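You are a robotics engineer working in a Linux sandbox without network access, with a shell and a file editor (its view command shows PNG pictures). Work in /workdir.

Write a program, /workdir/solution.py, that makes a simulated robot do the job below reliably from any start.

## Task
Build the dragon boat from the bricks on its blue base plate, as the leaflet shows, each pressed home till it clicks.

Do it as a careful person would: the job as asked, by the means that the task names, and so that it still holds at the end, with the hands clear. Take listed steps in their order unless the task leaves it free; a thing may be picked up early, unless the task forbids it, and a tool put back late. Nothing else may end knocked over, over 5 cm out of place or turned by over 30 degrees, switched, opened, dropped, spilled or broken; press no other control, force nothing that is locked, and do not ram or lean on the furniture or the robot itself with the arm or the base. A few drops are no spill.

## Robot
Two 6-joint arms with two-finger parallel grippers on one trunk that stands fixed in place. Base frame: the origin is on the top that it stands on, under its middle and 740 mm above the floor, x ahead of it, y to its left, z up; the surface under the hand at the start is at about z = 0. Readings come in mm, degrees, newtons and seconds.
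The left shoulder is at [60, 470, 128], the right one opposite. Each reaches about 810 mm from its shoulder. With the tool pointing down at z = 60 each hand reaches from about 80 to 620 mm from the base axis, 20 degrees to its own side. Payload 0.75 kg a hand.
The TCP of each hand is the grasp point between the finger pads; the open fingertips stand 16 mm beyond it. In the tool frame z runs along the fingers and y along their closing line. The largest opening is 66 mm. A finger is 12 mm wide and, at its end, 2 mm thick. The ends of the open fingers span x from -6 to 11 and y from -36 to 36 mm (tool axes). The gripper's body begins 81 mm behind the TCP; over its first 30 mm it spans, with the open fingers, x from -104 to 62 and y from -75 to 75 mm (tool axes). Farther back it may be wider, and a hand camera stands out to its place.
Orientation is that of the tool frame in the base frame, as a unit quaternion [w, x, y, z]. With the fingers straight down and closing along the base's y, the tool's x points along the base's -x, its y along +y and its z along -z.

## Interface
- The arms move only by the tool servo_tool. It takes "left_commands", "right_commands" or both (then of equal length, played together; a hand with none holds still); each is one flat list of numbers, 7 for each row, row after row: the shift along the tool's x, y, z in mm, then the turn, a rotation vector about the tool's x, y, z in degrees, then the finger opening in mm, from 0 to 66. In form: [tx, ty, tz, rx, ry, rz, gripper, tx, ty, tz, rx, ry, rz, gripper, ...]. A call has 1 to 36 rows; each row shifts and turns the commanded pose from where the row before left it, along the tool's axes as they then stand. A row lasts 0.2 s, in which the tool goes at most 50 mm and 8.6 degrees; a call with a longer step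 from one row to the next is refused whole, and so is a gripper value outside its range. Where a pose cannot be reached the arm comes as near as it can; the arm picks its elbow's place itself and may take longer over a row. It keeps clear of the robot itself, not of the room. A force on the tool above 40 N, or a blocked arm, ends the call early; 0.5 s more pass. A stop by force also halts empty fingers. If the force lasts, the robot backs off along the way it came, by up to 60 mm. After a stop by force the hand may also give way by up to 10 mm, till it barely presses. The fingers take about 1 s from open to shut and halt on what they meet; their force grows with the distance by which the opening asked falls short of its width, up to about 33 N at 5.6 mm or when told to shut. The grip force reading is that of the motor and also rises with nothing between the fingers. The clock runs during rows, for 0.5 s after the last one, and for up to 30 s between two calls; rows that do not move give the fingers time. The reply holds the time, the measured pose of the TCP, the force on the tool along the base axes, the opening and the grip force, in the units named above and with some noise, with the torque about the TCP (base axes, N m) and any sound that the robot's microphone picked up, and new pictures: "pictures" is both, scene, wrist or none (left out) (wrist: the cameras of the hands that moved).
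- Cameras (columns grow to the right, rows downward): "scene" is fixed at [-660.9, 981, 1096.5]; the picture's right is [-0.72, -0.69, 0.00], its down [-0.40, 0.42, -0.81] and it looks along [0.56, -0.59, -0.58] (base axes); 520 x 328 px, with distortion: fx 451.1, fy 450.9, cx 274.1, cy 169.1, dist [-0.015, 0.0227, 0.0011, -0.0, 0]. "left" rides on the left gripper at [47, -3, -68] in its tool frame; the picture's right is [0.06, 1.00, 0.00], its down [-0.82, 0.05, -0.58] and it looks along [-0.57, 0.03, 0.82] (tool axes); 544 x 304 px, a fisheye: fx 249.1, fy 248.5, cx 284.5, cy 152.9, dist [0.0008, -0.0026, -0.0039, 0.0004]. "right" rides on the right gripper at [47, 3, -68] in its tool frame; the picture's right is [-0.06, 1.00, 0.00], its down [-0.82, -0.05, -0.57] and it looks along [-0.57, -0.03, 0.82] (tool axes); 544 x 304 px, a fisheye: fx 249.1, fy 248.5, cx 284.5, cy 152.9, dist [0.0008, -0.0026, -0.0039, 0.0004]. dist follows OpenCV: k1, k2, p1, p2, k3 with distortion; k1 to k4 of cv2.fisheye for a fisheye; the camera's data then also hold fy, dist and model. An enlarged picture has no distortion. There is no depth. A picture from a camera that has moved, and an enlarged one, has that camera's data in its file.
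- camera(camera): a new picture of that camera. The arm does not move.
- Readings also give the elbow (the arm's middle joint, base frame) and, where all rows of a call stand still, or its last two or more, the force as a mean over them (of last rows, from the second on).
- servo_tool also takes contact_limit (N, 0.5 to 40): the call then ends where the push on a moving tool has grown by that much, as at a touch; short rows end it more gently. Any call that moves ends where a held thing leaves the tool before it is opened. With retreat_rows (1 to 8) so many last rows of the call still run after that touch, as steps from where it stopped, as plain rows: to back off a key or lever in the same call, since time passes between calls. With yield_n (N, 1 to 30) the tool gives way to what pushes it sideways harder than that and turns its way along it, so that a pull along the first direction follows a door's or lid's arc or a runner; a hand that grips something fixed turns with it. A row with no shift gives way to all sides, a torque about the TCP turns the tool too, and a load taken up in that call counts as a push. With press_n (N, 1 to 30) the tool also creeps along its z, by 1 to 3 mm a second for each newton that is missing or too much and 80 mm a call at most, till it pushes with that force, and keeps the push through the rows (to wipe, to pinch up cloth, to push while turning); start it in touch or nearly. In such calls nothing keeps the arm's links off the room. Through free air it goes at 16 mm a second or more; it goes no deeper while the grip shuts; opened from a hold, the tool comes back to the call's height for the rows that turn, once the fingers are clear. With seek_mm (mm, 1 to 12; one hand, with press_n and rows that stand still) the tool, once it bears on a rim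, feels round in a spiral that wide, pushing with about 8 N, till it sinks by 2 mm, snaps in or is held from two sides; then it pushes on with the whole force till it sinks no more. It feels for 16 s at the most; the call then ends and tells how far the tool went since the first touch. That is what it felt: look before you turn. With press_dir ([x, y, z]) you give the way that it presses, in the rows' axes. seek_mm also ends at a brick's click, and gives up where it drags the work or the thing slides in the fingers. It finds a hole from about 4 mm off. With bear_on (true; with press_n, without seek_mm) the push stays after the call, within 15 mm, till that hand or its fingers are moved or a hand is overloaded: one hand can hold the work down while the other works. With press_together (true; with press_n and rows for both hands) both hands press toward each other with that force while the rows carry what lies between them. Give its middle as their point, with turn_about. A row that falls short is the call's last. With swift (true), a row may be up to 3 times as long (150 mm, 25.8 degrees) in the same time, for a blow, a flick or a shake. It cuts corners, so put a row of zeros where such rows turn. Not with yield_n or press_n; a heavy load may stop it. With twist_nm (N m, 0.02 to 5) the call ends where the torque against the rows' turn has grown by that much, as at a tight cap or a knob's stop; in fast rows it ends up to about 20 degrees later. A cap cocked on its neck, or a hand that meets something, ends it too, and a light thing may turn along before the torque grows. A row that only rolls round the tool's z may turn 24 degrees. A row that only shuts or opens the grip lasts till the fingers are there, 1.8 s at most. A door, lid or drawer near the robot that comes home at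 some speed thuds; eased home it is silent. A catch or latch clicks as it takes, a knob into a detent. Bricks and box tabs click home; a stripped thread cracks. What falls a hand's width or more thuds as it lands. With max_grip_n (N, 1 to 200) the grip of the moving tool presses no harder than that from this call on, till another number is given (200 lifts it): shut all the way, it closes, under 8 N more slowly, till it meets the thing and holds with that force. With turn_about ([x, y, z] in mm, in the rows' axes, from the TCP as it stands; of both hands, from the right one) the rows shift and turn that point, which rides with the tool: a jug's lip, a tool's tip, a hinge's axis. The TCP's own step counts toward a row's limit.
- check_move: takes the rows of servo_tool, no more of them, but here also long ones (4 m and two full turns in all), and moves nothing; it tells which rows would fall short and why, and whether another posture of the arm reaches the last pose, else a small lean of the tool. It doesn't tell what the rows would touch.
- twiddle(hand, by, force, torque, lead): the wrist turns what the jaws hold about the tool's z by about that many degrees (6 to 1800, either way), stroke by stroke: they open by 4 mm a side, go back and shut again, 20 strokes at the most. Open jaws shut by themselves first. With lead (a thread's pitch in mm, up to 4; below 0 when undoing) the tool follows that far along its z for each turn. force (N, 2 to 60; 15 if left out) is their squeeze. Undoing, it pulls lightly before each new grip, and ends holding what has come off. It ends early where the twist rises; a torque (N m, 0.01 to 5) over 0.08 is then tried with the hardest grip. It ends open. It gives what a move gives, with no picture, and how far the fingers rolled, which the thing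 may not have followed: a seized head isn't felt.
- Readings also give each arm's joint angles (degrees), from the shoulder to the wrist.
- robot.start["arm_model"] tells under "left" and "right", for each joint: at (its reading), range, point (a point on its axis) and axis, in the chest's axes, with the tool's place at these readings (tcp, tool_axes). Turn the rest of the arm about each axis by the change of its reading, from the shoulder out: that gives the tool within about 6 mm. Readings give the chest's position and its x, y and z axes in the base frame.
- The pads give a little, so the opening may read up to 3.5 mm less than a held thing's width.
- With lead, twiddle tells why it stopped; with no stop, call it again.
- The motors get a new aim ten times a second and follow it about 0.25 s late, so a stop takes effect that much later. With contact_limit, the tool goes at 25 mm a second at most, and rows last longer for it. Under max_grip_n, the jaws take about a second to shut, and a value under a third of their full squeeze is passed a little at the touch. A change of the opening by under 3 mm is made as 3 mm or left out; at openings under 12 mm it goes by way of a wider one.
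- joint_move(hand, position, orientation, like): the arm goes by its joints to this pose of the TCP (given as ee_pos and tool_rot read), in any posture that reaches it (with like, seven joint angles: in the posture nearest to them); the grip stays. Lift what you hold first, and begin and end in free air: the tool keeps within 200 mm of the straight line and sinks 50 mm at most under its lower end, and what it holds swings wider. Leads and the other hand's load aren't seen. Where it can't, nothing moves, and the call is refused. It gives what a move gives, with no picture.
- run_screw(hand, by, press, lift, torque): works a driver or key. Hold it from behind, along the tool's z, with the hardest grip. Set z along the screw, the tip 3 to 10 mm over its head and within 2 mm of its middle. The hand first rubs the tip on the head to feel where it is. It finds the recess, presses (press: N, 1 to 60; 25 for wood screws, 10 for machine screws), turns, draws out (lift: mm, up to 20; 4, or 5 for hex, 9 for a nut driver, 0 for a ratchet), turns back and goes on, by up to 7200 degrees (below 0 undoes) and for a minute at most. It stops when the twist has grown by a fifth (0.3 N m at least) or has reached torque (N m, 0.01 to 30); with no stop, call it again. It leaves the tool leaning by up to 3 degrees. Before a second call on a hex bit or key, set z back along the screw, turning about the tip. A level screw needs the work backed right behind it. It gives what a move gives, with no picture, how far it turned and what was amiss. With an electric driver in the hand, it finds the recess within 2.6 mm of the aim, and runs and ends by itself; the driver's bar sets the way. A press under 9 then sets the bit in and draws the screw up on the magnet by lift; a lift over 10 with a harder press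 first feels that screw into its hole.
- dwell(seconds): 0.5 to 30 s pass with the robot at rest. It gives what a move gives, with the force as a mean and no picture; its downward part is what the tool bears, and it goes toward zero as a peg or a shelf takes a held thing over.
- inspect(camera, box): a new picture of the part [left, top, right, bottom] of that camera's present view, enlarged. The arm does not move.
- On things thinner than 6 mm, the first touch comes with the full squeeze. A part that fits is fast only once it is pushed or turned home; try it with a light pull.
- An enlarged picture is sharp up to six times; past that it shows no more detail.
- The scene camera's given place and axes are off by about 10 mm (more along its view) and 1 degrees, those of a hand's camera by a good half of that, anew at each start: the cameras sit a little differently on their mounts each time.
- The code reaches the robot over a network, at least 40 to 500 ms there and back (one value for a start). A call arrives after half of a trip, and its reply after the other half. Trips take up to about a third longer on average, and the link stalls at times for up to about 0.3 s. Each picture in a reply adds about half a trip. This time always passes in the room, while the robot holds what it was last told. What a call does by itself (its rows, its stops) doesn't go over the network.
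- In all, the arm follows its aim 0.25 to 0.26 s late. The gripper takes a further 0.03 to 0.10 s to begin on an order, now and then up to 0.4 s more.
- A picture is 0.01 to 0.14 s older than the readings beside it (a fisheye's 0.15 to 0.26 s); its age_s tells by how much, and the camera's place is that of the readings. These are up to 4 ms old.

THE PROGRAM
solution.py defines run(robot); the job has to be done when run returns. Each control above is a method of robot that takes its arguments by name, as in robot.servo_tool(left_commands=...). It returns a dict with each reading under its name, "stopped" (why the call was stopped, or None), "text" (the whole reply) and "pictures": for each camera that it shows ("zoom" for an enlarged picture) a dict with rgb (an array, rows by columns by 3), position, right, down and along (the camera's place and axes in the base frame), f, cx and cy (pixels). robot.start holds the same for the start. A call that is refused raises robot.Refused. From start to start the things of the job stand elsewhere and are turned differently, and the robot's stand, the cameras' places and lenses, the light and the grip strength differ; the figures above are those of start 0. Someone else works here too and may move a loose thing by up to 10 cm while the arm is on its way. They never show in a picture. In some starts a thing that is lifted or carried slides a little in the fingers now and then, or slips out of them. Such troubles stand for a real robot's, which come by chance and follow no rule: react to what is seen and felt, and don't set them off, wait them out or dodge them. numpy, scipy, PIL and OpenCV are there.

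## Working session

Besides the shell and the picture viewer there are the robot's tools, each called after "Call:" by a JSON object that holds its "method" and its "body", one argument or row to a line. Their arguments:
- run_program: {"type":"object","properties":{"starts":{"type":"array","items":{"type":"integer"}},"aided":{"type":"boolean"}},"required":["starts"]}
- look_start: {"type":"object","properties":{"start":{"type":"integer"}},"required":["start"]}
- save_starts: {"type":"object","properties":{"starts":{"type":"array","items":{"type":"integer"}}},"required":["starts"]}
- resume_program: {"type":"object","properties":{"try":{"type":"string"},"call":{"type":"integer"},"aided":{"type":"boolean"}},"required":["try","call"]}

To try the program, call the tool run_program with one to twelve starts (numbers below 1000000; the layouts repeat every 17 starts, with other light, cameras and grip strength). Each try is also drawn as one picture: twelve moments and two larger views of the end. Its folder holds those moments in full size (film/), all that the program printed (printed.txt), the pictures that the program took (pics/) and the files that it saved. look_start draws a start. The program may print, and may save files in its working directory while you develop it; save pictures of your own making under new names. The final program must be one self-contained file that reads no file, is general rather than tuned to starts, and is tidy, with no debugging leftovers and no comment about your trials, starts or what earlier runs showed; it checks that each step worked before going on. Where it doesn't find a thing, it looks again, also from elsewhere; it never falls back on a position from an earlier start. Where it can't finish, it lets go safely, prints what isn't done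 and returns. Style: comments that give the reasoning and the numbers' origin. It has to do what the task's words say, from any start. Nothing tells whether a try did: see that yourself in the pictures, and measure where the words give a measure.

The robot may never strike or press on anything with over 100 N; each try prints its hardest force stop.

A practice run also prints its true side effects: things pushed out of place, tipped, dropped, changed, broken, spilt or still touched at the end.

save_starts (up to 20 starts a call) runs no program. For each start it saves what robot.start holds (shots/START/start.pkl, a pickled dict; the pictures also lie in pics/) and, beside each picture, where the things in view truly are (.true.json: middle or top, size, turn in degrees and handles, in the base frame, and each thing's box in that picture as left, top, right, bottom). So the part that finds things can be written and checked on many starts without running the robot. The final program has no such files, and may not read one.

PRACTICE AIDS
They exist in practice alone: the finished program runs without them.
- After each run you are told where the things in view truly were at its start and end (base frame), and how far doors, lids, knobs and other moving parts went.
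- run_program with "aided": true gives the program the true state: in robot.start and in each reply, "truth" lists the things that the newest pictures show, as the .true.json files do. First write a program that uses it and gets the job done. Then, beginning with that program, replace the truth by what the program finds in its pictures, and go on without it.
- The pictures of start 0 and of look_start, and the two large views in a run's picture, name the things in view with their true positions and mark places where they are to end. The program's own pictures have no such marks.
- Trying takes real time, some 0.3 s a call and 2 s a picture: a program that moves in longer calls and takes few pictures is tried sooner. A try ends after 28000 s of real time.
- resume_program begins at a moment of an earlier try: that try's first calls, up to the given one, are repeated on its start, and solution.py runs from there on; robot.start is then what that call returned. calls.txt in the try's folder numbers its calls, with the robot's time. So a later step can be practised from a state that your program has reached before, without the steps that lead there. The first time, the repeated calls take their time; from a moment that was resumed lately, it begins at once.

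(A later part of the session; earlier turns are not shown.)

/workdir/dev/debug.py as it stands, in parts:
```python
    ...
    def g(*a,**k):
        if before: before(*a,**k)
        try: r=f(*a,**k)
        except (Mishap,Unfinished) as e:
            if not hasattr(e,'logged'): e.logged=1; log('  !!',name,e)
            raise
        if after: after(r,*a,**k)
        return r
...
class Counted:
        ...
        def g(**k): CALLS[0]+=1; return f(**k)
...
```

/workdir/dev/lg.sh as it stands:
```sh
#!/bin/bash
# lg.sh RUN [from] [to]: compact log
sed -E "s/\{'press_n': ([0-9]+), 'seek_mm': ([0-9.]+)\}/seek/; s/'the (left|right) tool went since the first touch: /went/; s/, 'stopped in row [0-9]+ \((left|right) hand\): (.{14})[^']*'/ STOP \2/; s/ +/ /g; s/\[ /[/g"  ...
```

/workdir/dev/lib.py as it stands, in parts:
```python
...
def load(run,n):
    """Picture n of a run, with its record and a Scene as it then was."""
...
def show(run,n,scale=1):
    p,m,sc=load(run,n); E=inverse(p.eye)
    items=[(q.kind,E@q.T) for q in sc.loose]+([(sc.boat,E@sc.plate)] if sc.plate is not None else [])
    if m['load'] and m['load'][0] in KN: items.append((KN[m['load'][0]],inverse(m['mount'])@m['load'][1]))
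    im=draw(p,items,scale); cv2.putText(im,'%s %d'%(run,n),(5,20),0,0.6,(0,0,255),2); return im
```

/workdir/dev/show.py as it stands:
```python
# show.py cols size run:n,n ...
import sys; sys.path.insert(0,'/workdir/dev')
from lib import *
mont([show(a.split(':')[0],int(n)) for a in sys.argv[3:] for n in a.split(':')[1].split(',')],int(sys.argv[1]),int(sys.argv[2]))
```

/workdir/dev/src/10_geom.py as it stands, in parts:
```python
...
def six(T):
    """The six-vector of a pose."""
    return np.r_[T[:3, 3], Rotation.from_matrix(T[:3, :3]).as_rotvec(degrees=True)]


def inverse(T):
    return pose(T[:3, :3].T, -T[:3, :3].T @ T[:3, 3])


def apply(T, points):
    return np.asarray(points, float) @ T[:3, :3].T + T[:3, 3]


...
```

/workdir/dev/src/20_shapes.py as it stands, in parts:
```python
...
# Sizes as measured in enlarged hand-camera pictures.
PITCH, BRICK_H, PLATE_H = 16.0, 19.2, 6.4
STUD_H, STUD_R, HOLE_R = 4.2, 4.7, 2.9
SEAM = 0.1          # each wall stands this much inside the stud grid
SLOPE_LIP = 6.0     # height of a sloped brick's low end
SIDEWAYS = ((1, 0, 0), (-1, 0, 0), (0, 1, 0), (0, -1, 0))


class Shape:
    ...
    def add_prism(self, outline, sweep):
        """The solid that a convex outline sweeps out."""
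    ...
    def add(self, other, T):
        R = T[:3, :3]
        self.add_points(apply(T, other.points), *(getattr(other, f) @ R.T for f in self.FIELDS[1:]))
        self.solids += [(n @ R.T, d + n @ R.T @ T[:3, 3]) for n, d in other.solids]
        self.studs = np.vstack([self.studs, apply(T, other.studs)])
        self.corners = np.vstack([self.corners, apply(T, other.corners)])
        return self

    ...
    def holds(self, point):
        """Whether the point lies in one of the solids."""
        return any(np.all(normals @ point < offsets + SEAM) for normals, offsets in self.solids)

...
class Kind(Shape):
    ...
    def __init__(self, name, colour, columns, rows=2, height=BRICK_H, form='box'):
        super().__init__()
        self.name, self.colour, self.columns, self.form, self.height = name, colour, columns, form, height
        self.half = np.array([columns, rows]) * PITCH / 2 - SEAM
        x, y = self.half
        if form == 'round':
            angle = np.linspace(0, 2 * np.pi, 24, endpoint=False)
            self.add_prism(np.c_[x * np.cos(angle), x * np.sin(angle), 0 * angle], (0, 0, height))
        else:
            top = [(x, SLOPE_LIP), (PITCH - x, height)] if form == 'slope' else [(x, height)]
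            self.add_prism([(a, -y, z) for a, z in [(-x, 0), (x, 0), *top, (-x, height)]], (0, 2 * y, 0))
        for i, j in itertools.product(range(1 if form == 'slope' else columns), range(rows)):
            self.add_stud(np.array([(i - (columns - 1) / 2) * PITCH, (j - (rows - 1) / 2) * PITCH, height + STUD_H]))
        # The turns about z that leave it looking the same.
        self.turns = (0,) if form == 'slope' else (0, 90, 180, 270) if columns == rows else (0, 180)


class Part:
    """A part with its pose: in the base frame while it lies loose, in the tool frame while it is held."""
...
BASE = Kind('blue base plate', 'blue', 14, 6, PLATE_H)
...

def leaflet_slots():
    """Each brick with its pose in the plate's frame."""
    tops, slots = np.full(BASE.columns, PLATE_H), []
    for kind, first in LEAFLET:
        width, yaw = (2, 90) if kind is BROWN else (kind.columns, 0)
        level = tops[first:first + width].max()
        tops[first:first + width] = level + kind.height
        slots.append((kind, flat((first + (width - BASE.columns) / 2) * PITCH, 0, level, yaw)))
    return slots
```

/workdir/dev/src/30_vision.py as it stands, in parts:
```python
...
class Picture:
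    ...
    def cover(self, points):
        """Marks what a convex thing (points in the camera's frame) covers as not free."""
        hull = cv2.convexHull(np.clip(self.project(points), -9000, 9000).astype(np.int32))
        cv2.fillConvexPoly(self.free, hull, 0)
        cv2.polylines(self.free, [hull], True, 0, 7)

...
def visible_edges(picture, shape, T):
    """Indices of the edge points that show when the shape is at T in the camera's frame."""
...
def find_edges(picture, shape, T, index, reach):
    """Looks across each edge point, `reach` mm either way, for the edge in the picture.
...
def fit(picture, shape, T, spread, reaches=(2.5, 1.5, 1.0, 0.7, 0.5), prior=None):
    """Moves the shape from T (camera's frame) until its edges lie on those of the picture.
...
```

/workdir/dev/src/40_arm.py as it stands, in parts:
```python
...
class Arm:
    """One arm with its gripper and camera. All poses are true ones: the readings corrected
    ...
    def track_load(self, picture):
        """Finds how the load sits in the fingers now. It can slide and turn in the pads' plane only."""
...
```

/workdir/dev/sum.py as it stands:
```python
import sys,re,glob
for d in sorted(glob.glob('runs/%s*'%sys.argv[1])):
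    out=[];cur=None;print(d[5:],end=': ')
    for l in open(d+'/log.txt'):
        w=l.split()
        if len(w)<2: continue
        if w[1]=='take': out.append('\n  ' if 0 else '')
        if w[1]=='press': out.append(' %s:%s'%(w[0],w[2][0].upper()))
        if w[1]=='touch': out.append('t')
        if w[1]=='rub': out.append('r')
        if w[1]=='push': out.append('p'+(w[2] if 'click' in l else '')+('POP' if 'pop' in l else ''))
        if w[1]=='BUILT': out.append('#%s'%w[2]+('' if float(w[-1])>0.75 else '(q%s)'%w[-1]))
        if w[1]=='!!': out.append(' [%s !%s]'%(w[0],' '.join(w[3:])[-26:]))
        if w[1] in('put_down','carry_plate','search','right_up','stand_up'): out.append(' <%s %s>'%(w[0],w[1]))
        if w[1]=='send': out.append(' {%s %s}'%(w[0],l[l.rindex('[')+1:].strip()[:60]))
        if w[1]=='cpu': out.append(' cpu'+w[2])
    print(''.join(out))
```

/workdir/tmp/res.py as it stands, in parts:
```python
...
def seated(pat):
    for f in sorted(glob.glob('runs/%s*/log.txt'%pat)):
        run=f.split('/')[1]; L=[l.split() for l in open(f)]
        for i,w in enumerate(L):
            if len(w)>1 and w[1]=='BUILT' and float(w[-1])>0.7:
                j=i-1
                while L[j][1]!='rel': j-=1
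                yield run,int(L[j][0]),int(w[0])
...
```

View /workdir/tmp/a.png

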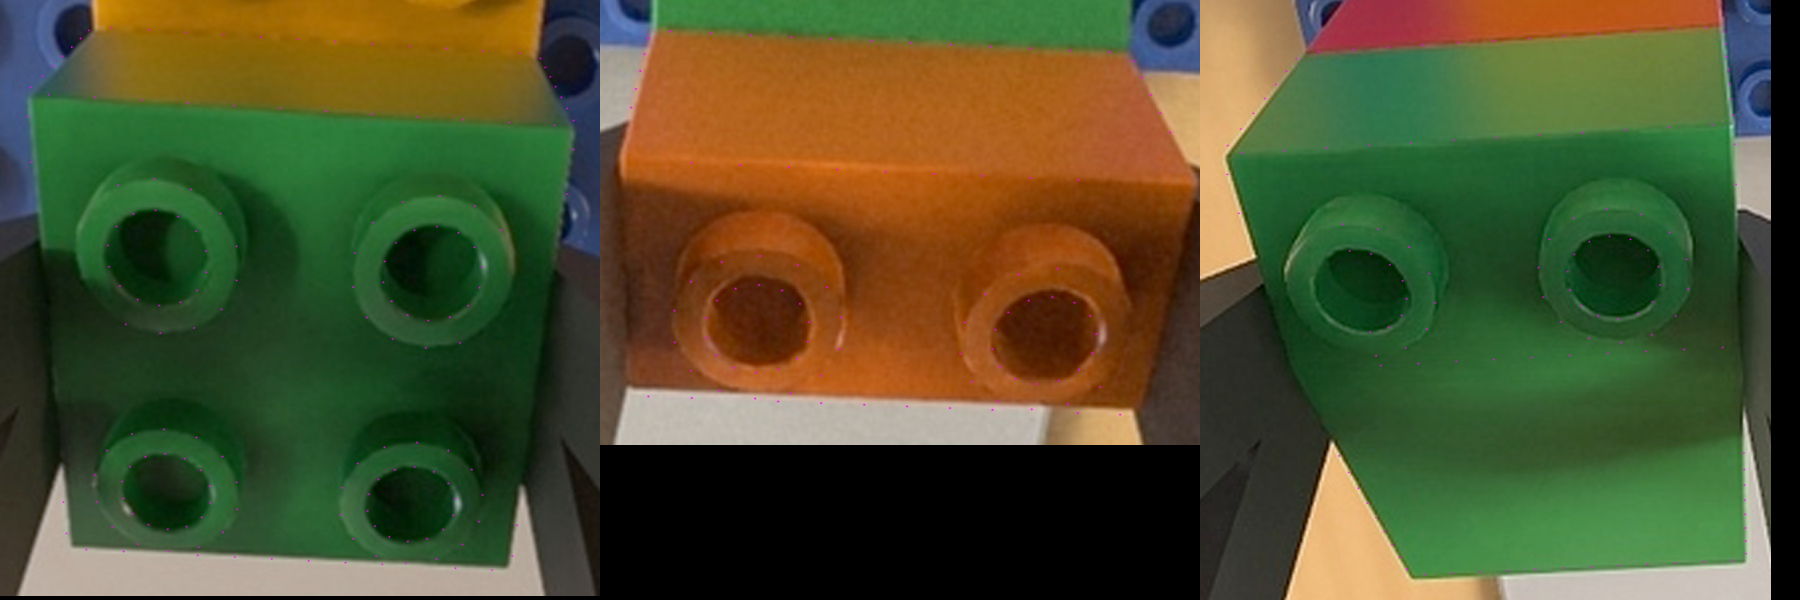

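```bash
cd /workdir; cat > tmp/dim2.py <<'E'
import sys,re; sys.path.insert(0,'dev'); sys.path.insert(0,'tmp')
from lib import *
from res import seated
src=open('dev/src/10_geom.py').read()+open('dev/src/20_shapes.py').read()
src=src.replace("tops[first:first + width] = level + kind.height","tops[first:first + width] = level + kind.height + SINK").replace("np.full(BASE.columns, PLATE_H)","np.full(BASE.columns, PLATE_H + SINK)")
src=src.replace("        x, y = self.half\n","        x, y = self.half\n        height = height - BEVEL\n").replace("height + STUD_H]","height + BEVEL + STUD_H]").replace("(-x, 0), (x, 0), *top","(-x, FOOT), (x, FOOT), *top").replace("x * np.cos(angle), x * np.sin(angle)","(x+RND) * np.cos(angle), (x+RND) * np.sin(angle)").replace("(PITCH - x, height)","(PITCH - x + RIDGE, height)")
P=dict(BRICK_H=19.2,PLATE_H=6.4,STUD_H=4.2,STUD_R=4.7,HOLE_R=2.9,SEAM=0.1,SLOPE_LIP=6.0,SINK=0.,BEVEL=0.,FOOT=0.,RND=0.,RIDGE=0.)
FREE=sys.argv[1].split(',')
def boats(P):
    s=src.replace("SIDEWAYS = (",";".join('%s=%r'%kv for kv in P.items())+"\nSIDEWAYS = (",1); g={}; exec(s,g)
    out=[]; 
    for n in range(21):
        b=g['Shape']().add(g['BASE'],np.eye(4))
        for k,T in g['leaflet_slots']()[:n]: b.add(k,T)
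        out.append(b)
    return out
data=[]
for run,n0,n1 in seated('020'):
    for n in (n0,n1):
        p,m,sc=load(run,n); p.rgb=None; data.append([p,inverse(p.eye)@sc.plate,m['built']+(n==n0)])
    if len(data)>150: break
for it in range(3):
    B=boats(P); D=[boats({**P,k:P[k]+1e-4}) for k in FREE]
    H=np.eye(len(FREE))*1; g=np.zeros(len(FREE)); qs=[]
    for d in data:
        p,T,n=d; T,q=fit(p,B[n],T,(5,5,5,3,3,3),(1.5,1,0.7,0.5)); d[1]=T; qs.append(q)
        if q<0.7: continue
        idx=visible_edges(p,B[n],T); pts,ac,off,st=find_edges(p,B[n],T,idx,0.5)
        pull=np.c_[ac,-(ac*pts[:,:2]).sum(1)/pts[:,2]]@T[:3,:3]
        A=np.c_[pull,np.radians(np.cross(B[n].points[idx],pull))]
        C=np.stack([((x[n].points[idx]-B[n].points[idx])*pull).sum(1)/1e-4 for x in D],1)
        gap=off*pts[:,2]/p.f; w=st/(1+(gap/0.25)**2)**2
        AA=np.linalg.inv(A.T@(A*w[:,None])+1e-3*np.eye(6)); AC=A.T@(C*w[:,None])
        H+=C.T@(C*w[:,None])-AC.T@AA@AC; g+=C.T@(w*gap)-AC.T@AA@(A.T@(w*gap))
    st=np.linalg.solve(H,g)*1.3
    for k,v in zip(FREE,st): P[k]+=float(v)
    print('q %.3f'%np.mean(qs),{k:round(P[k],2) for k in FREE})
E
python tmp/dim2.py BRICK_H,PLATE_H,STUD_H,STUD_R,HOLE_R,SEAM,SLOPE_LIP,BEVEL,FOOT,RND,RIDGE; python tmp/dim2.py SINK,STUD_H,STUD_R,HOLE_R,SEAM,SLOPE_LIP,RND,RIDGE
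```

```text
q 0.888 {'BRICK_H': 19.22, 'PLATE_H': 6.44, 'STUD_H': 3.99, 'STUD_R': 4.63, 'HOLE_R': 2.92, 'SEAM': 0.19, 'SLOPE_LIP': 6.07, 'BEVEL': 0.33, 'FOOT': 0.01, 'RND': 0.09, 'RIDGE': -0.23}
q 0.913 {'BRICK_H': 19.24, 'PLATE_H': 6.45, 'STUD_H': 3.85, 'STUD_R': 4.62, 'HOLE_R': 2.93, 'SEAM': 0.23, 'SLOPE_LIP': 6.11, 'BEVEL': 0.48, 'FOOT': -0.09, 'RND': 0.12, 'RIDGE': -0.29}
q 0.914 {'BRICK_H': 19.25, 'PLATE_H': 6.45, 'STUD_H': 3.77, 'STUD_R': 4.62, 'HOLE_R': 2.93, 'SEAM': 0.25, 'SLOPE_LIP': 6.15, 'BEVEL': 0.56, 'FOOT': -0.2, 'RND': 0.13, 'RIDGE': -0.3}
q 0.888 {'SINK': 0.03, 'STUD_H': 4.29, 'STUD_R': 4.63, 'HOLE_R': 2.92, 'SEAM': 0.2, 'SLOPE_LIP': 6.29, 'RND': 0.09, 'RIDGE': -0.21}
q 0.913 {'SINK': 0.04, 'STUD_H': 4.29, 'STUD_R': 4.62, 'HOLE_R': 2.93, 'SEAM': 0.24, 'SLOPE_LIP': 6.43, 'RND': 0.12, 'RIDGE': -0.27}
q 0.914 {'SINK': 0.05, 'STUD_H': 4.28, 'STUD_R': 4.62, 'HOLE_R': 2.93, 'SEAM': 0.26, 'SLOPE_LIP': 6.58, 'RND': 0.12, 'RIDGE': -0.28}
```

```bash
cd /workdir; python - <<'E'
p='dev/src/20_shapes.py'; s=open(p).read()
s=s.replace("16.0, 19.2, 6.4","16.0, 19.25, 6.45").replace("4.2, 4.7, 2.9","4.3, 4.62, 2.93").replace("SEAM = 0.1  ","SEAM = 0.25 ").replace("SLOPE_LIP = 6.0","SLOPE_LIP = 6.5")
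s=s.replace("(PITCH - x, height)]","(PITCH - SEAM - x, height)]")
s=s.replace("""            self.add_prism(np.c_[x * np.cos(angle), x * np.sin(angle), 0 * angle], (0, 0, height))""","""            corners = np.c_[np.cos(angle), np.sin(angle), 0 * angle] * x / np.cos(angle[1] / 2)
            self.add_prism(corners, (0, 0, height))""")
s=s.replace("offsets + SEAM) for","offsets + 2 * SEAM) for")
open(p,'w').write(s)
E
cat > tmp/bias.py <<'E'
import sys,re; sys.path.insert(0,'dev'); sys.path.insert(0,'tmp')
from lib import *
from res import seated
import collections
G=collections.defaultdict(list)
for run,n0,n1 in seated(sys.argv[1]):
    p,m,sc=load(run,n0); a=Arm.__new__(Arm); a.mount=m['mount']; kind,slot=sc.todo[0]; a.load=Part(kind,m['load'][1])
    a.track_load(p); p.cover(apply(inverse(a.mount)@a.load.T,kind.extremes))
    T,q=fit(p,sc.boat,inverse(p.eye)@sc.plate,(5,5,5,3,3,3))
    G[len(sc.built),kind.name,m['side']].append(np.r_[six(inverse(T@slot)@inverse(a.mount)@a.load.T),a.load.T[1,3],q])
for k in sorted(G): v=np.array(G[k]); print(k,len(v),v.mean(0),v.std(0)[:3])
E
python tmp/bias.py 020
```

```text
(0, 'red 2x4 brick', 'left') 6 [ 0.01  0.06  0.07  0.15  0.04 -0.09  0.05  0.95] [0.04 0.02 0.07]
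(1, 'red 2x2 brick', 'right') 6 [ 0.18  0.03 -0.2   0.08 -0.11  0.07 -0.03  0.97] [0.27 0.08 0.23]
(2, 'red 2x4 brick', 'left') 6 [ 0.05  0.02 -0.    0.02 -0.11 -0.04  0.11  0.95] [0.22 0.02 0.21]
(3, 'yellow 2x4 brick', 'left') 3 [-0.04 -0.01  0.04  0.    0.04 -0.06  0.05  0.97] [0.04 0.02 0.15]
(3, 'yellow 2x4 brick', 'right') 3 [ 0.02  0.   -0.04 -0.11 -0.16  0.06  0.13  0.97] [0.04 0.02 0.06]
(4, 'yellow 2x4 brick', 'right') 6 [ 0.07  0.01  0.04  0.01 -0.    0.07 -0.07  0.95] [0.08 0.03 0.06]
(5, 'yellow 2x4 brick', 'right') 6 [-0.09  0.    0.12 -0.17  0.11  0.04 -0.08  0.97] [0.12 0.04 0.12]
(6, 'brown 2x6 plate', 'right') 5 [-0.05 -0.03  0.04 -0.1  -0.08  0.08 -0.08  0.93] [0.03 0.02 0.08]
(7, 'brown 2x6 plate', 'right') 6 [-0.01 -0.11 -0.03 -0.28 -0.08 -0.03 -0.11  0.93] [0.04 0.07 0.04]
(8, 'green 2x2 brick', 'left') 6 [-0.18  0.   -0.25 -0.14  0.33 -0.06  0.17  0.96] [0.09 0.05 0.07]
(9, 'white 2x2 brick', 'left') 5 [ 0.01 -0.    0.18  0.01  0.28 -0.09  0.11  0.93] [0.04 0.04 0.08]
(10, 'white 2x2 brick', 'left') 4 [-0.17  0.01  0.   -0.07  0.22 -0.01  0.03  0.9 ] [0.06 0.04 0.08]
(10, 'white 2x2 brick', 'right') 1 [ 0.04 -0.01 -0.06 -0.22 -0.2   0.03 -0.22  0.87] [0. 0. 0.]
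(11, 'green 2x2 brick', 'right') 2 [ 0.05 -0.06 -0.11 -0.07  0.66  0.02 -0.27  0.93] [0.01 0.03 0.03]
(12, 'green 2x2 slope', 'left') 2 [-0.23 -0.15 -0.34 -0.33  0.39 -0.19  0.47  0.94] [0.12 0.08 0.13]
(13, 'beige round brick', 'left') 2 [-0.19  0.05 -0.18 -0.09  0.58 -0.13  0.19  0.92] [0.02 0.   0.03]
(14, 'beige round brick', 'left') 2 [-0.15  0.07 -0.16 -0.03  0.13  0.03  0.17  0.89] [0.16 0.1  0.19]
(15, 'green 2x2 brick', 'left') 1 [ 0.36 -0.05 -0.58 -0.01 -0.44 -0.09  0.13  0.93] [0. 0. 0.]
(15, 'green 2x2 brick', 'right') 1 [ 0.07 -0.03 -0.41 -0.09  0.19  0.03 -0.21  0.89] [0. 0. 0.]
(16, 'orange 1x2 brick', 'left') 1 [ 0.08 -0.26 -0.49 -0.36  0.63 -0.02  0.3   0.91] [0. 0. 0.]
(17, 'red 2x3 brick', 'left') 1 [ 0.3  -0.01 -0.54 -0.22  0.24  0.03  0.05  0.91] [0. 0. 0.]
(18, 'green 2x3 slope', 'right') 1 [ 0.64 -0.   -0.21  0.   -0.01  0.03 -0.4   0.89] [0. 0. 0.]
(19, 'orange 1x2 brick', 'right') 1 [ 0.08 -0.45 -0.57 -0.05  0.07 -0.06 -0.36  0.84] [0. 0. 0.]
```

```bash
cd /workdir
cat tmp/m.py | head -30; grep -h "click, click" -r runs/0*/log.txt | head -3; grep -c . runs/020_start*/log.txt; for r in 020_start10:343 020_start2:679 020_start2:904; do dev/lg.sh ${r%:*} $((${r#*:}-25)) ${r#*:} | cut -c1-140 | tail -3; done
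```

```text
import sys; sys.path.insert(0,'/workdir/dev')
from lib import *
def load(f):
    d=pickle.load(open(f,'rb')); pics=[]
    for e in d[1]:
        p=Picture(dict(rgb=e['rgb'],f=e['f'],cx=e['cx'],cy=e['cy'],right=e['eye'][:3,0],down=e['eye'][:3,1],along=e['eye'][:3,2],position=e['eye'][:3,3])); p.free=e['free']; pics.append(p)
    return d[0],pics
def mosaic(pics,step=2):
    X,Y=np.mgrid[600:0:-step,560:-560:-step]; P=np.dstack([X,Y,0*X+MAT]).astype(float); acc=[]
    for p in pics:
        q=apply(inverse(p.eye),P); v=p.sample(p.rgb,p.project(q)).astype(float); v[~p.shows(q)]=np.nan; acc.append(v)
    return np.nan_to_num(np.nanmedian(acc,0)).astype(np.uint8)
if __name__=='__main__':
    import warnings; warnings.simplefilter('ignore')
    ims=[mosaic(load(f'/workdir/runs/016_start{s}/log.pkl')[1])[...,::-1] for s in range(9)]
    cv2.imwrite('/workdir/tmp/a.png',np.vstack([np.hstack(ims[k:k+3]) for k in (0,3,6)]))
 887    send {'press_n': 30, 'seek_mm': 4} t2088 F [0.8, -2.0, 1.3] g 30.4 ['the left tool went since the first touch: [-2.2, 3.6, -5.0]', 'heard: click, click', 'stopped in row 10 (left hand): it sank and bears again, or is held from two sides; the commanded pose is now the measured one']
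 970    send {'press_n': 30, 'seek_mm': 4} t2302 F [1.3, 4.1, 5.2] g 30.4 ['the right tool went since the first touch: [-1.8, 9.9, -4.8]', 'heard: click, click', 'stopped in row 10 (right hand): it sank and bears again, or is held from two sides; the commanded pose is now the measured one']
runs/020_start0/log.txt:280
runs/020_start10/log.txt:160
runs/020_start2/log.txt:389
runs/020_start3/log.txt:197
runs/020_start5/log.txt:267
runs/020_start6/log.txt:353
 318 take right yellow 2x4 brick [430.3 -3.3 5.6 -0.4 0.1 80.6] grip [0. 0. 7. 0. -15. 0.]
 343 held [0.2 -0.8 0.9 14.7 0.1] q 0.89 g 30.4
 343 put_down right yellow 2x4 brick
 679 held [0.6 0.2 -1.1 14.7 0.1] q 0.95 g 30.7
 679 put_down right white 2x2 brick
 904 held [-0.1 0.2 0.1 28.6 -0.2] q 0.88 g 30.7
 904 put_down right green 2x2 brick
```

```bash
cd /workdir && wc -l dev/src/*.py dev/debug.py
```

```text
   68 dev/src/10_geom.py
  161 dev/src/20_shapes.py
  127 dev/src/30_vision.py
  134 dev/src/35_recognise.py
  239 dev/src/40_arm.py
   50 dev/src/50_calibrate.py
  133 dev/src/60_scene.py
  134 dev/src/70_plan.py
  333 dev/src/80_builder.py
   11 dev/src/90_run.py
   76 dev/debug.py
 1466 total
```

```bash
cd /workdir && cat dev/src/10_geom.py dev/src/20_shapes.py
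```

```text
import itertools

import cv2
import numpy as np
from scipy.optimize import least_squares
from scipy.spatial.transform import Rotation


# ---------------------------------------------------------------- rigid poses
# A pose is a 4x4 matrix; lengths are mm, and angles degrees unless said otherwise.

def pose(rotation=np.eye(3), position=(0, 0, 0)):
    T = np.eye(4)
    T[:3, :3], T[:3, 3] = rotation, position
    return T


def shift(x=0.0, y=0.0, z=0.0):
    return pose(position=(x, y, z))


def turn(x=0.0, y=0.0, z=0.0):
    return pose(Rotation.from_rotvec([x, y, z], degrees=True).as_matrix())


def nudge(v):
    """The pose of a six-vector: shift, then rotation vector."""
    return shift(*v[:3]) @ turn(*v[3:])


def six(T):
    """The six-vector of a pose."""
    return np.r_[T[:3, 3], Rotation.from_matrix(T[:3, :3]).as_rotvec(degrees=True)]


def inverse(T):
    return pose(T[:3, :3].T, -T[:3, :3].T @ T[:3, 3])


def apply(T, points):
    return np.asarray(points, float) @ T[:3, :3].T + T[:3, 3]


def unit(v):
    return v / (np.linalg.norm(v, axis=-1, keepdims=True) + 1e-12)


def norm(v):
    return np.linalg.norm(v, axis=-1)


def wrap(angle):
    return (angle + 180) % 360 - 180


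def heading(T):
    return np.degrees(np.arctan2(T[1, 0], T[0, 0]))


def lean(T):
    """Angle between a pose's z and the vertical."""
    return np.degrees(np.arccos(np.clip(T[2, 2], -1, 1)))


def flat(x, y, z, yaw):
    return shift(x, y, z) @ turn(z=yaw)


# ---------------------------------------------------------------- bricks
# Sizes as measured in enlarged hand-camera pictures.
PITCH, BRICK_H, PLATE_H = 16.0, 19.25, 6.45
STUD_H, STUD_R, HOLE_R = 4.3, 4.62, 2.93
SEAM = 0.25         # each wall stands this much inside the stud grid
SLOPE_LIP = 6.5     # height of a sloped brick's low end
SIDEWAYS = ((1, 0, 0), (-1, 0, 0), (0, 1, 0), (0, -1, 0))


class Shape:
    """Convex solids and studs, with points along all the edges that a picture may show.

    Each edge point has a direction and the normals of its two faces. Points on a stud's
    rim also have `bright`, the way to the rim's lit top, which is lighter than the hole
    and than the stud's wall; on other edges it is zero.
    """
    FIELDS = ('points', 'along', 'face_a', 'face_b', 'bright')

    def __init__(self):
        self.solids, self.studs, self.corners = [], np.zeros((0, 3)), np.zeros((0, 3))
        for field in self.FIELDS:
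            setattr(self, field, np.zeros((0, 3)))

    def add_points(self, *columns):
        for field, column in zip(self.FIELDS, columns):
            setattr(self, field, np.vstack([getattr(self, field), np.broadcast_to(column, columns[0].shape)]))

    def add_edge(self, a, b, face_a, face_b):
        count = max(1, int(norm(b - a) / 2.5))
        share = (np.arange(count)[:, None] + 0.5) / count
        self.add_points(a + share * (b - a), unit(b - a), face_a, face_b, np.zeros(3))

    def add_prism(self, outline, sweep):
        """The solid that a convex outline sweeps out."""
        outline, sweep = np.array(outline, float), np.array(sweep, float)
        axis, ahead = unit(sweep), np.roll(outline, -1, axis=0)
        walls = unit(np.cross(ahead - outline, axis))
        walls *= np.sign((outline[0] - outline.mean(0)) @ walls[0])
        for a, b, wall, before in zip(outline, ahead, walls, np.roll(walls, 1, axis=0)):
            self.add_edge(a, b, wall, -axis)
            self.add_edge(a + sweep, b + sweep, wall, axis)
            self.add_edge(a, a + sweep, wall, before)
        normals = np.vstack([walls, -axis, axis])
        anchors = np.vstack([outline, outline[0], outline[0] + sweep])
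        self.solids.append((normals, (normals * anchors).sum(1)))
        self.corners = np.vstack([self.corners, outline, outline + sweep])

    def add_stud(self, top):
        angle = np.linspace(0, 2 * np.pi, 14, endpoint=False)
        out = np.c_[np.cos(angle), np.sin(angle), 0 * angle]
        up = np.array([0.0, 0, 1])
        self.add_points(top + HOLE_R * out, np.cross(up, out), up, up, out)
        self.add_points(top + STUD_R * out, np.cross(up, out), up, up, -out)
        self.studs = np.vstack([self.studs, top])

    def add(self, other, T):
        R = T[:3, :3]
        self.add_points(apply(T, other.points), *(getattr(other, f) @ R.T for f in self.FIELDS[1:]))
        self.solids += [(n @ R.T, d + n @ R.T @ T[:3, 3]) for n, d in other.solids]
        self.studs = np.vstack([self.studs, apply(T, other.studs)])
        self.corners = np.vstack([self.corners, apply(T, other.corners)])
        return self

    @property
    def extremes(self):
        """Points whose hull takes in the whole shape, with its studs."""
        return np.vstack([self.corners, *(self.studs + STUD_R * np.array(way) for way in SIDEWAYS)])

    def holds(self, point):
        """Whether the point lies in one of the solids."""
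        return any(np.all(normals @ point < offsets + 2 * SEAM) for normals, offsets in self.solids)

    def hides(self, points, eye):
        """Which of the points (in this shape's frame) it hides from the eye."""
        hidden = np.zeros(len(points), bool)
        rays = eye - points
        for normals, offsets in self.solids:
            # Shrunk by 0.15 mm, so that a solid does not hide its own edges.
            room, rate = offsets - 0.15 - points @ normals.T, rays @ normals.T
            cross = room / np.where(np.abs(rate) < 1e-9, 1e-9, rate)
            enter = np.where(rate < 0, cross, 0).max(1)
            leave = np.where(rate >= 0, cross, 1).min(1)
            hidden |= np.maximum(enter, 0) < np.minimum(leave, 1)
        if len(self.studs):
            rays = unit(rays)
            to_stud = self.studs - [0, 0, STUD_H / 2] - points[:, None]
            depth = np.einsum('psk,pk->ps', to_stud, rays)
            near = (to_stud ** 2).sum(2) - depth ** 2 < (STUD_R + 0.6) ** 2
            hidden |= (near & (depth > 0) & (to_stud[..., 2] > -STUD_H / 2 + 0.5)).any(1)
        return hidden


class Kind(Shape):
    """One sort of part. Its origin is the middle of its underside; x runs along its columns.

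    A sloped brick has its studs in the first column and falls off toward +x.
    """

    def __init__(self, name, colour, columns, rows=2, height=BRICK_H, form='box'):
        super().__init__()
        self.name, self.colour, self.columns, self.form, self.height = name, colour, columns, form, height
        self.half = np.array([columns, rows]) * PITCH / 2 - SEAM
        x, y = self.half
        if form == 'round':
            angle = np.linspace(0, 2 * np.pi, 24, endpoint=False)
            corners = np.c_[np.cos(angle), np.sin(angle), 0 * angle] * x / np.cos(angle[1] / 2)
            self.add_prism(corners, (0, 0, height))
        else:
            top = [(x, SLOPE_LIP), (PITCH - SEAM - x, height)] if form == 'slope' else [(x, height)]
            self.add_prism([(a, -y, z) for a, z in [(-x, 0), (x, 0), *top, (-x, height)]], (0, 2 * y, 0))
        for i, j in itertools.product(range(1 if form == 'slope' else columns), range(rows)):
            self.add_stud(np.array([(i - (columns - 1) / 2) * PITCH, (j - (rows - 1) / 2) * PITCH, height + STUD_H]))
        # The turns about z that leave it looking the same.
        self.turns = (0,) if form == 'slope' else (0, 90, 180, 270) if columns == rows else (0, 180)


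class Part:
    """A part with its pose: in the base frame while it lies loose, in the tool frame while it is held."""

    def __init__(self, kind, T):
        self.kind, self.T = kind, T

    @property
    def middle(self):
        return apply(self.T, [0, 0, self.kind.height / 2])


BASE = Kind('blue base plate', 'blue', 14, 6, PLATE_H)
RED4, RED3, RED2 = (Kind(f'red 2x{n} brick', 'red', n) for n in (4, 3, 2))
YELLOW = Kind('yellow 2x4 brick', 'yellow', 4)
BROWN = Kind('brown 2x6 plate', 'brown', 6, height=PLATE_H)
GREEN = Kind('green 2x2 brick', 'green', 2)
WHITE = Kind('white 2x2 brick', 'white', 2)
ROUND = Kind('beige round brick', 'beige', 2, form='round')
SLOPE2, SLOPE3 = (Kind(f'green 2x{n} slope', 'green', n, form='slope') for n in (2, 3))
ORANGE = Kind('orange 1x2 brick', 'orange', 1)
KINDS = (RED4, RED3, RED2, YELLOW, BROWN, GREEN, WHITE, ROUND, SLOPE2, SLOPE3, ORANGE)



# The leaflet's steps 2 to 9: each brick with the first of the plate's 14 columns that it covers.
# All stand on the two middle rows, but the brown oars lie crosswise. The head is at +x.
LEAFLET = ((RED4, 2), (RED2, 6), (RED4, 8),
           (YELLOW, 1), (YELLOW, 5), (YELLOW, 9),
           (BROWN, 4), (BROWN, 7),
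           (GREEN, 1), (WHITE, 4), (WHITE, 7), (GREEN, 11),
           (SLOPE2, 1), (ROUND, 4), (ROUND, 7), (GREEN, 11),
           (ORANGE, 1), (RED3, 11),
           (SLOPE3, 11),
           (ORANGE, 11))


def leaflet_slots():
    """Each brick with its pose in the plate's frame."""
    tops, slots = np.full(BASE.columns, PLATE_H), []
    for kind, first in LEAFLET:
        width, yaw = (2, 90) if kind is BROWN else (kind.columns, 0)
        level = tops[first:first + width].max()
        tops[first:first + width] = level + kind.height
        slots.append((kind, flat((first + (width - BASE.columns) / 2) * PITCH, 0, level, yaw)))
    return slots
```

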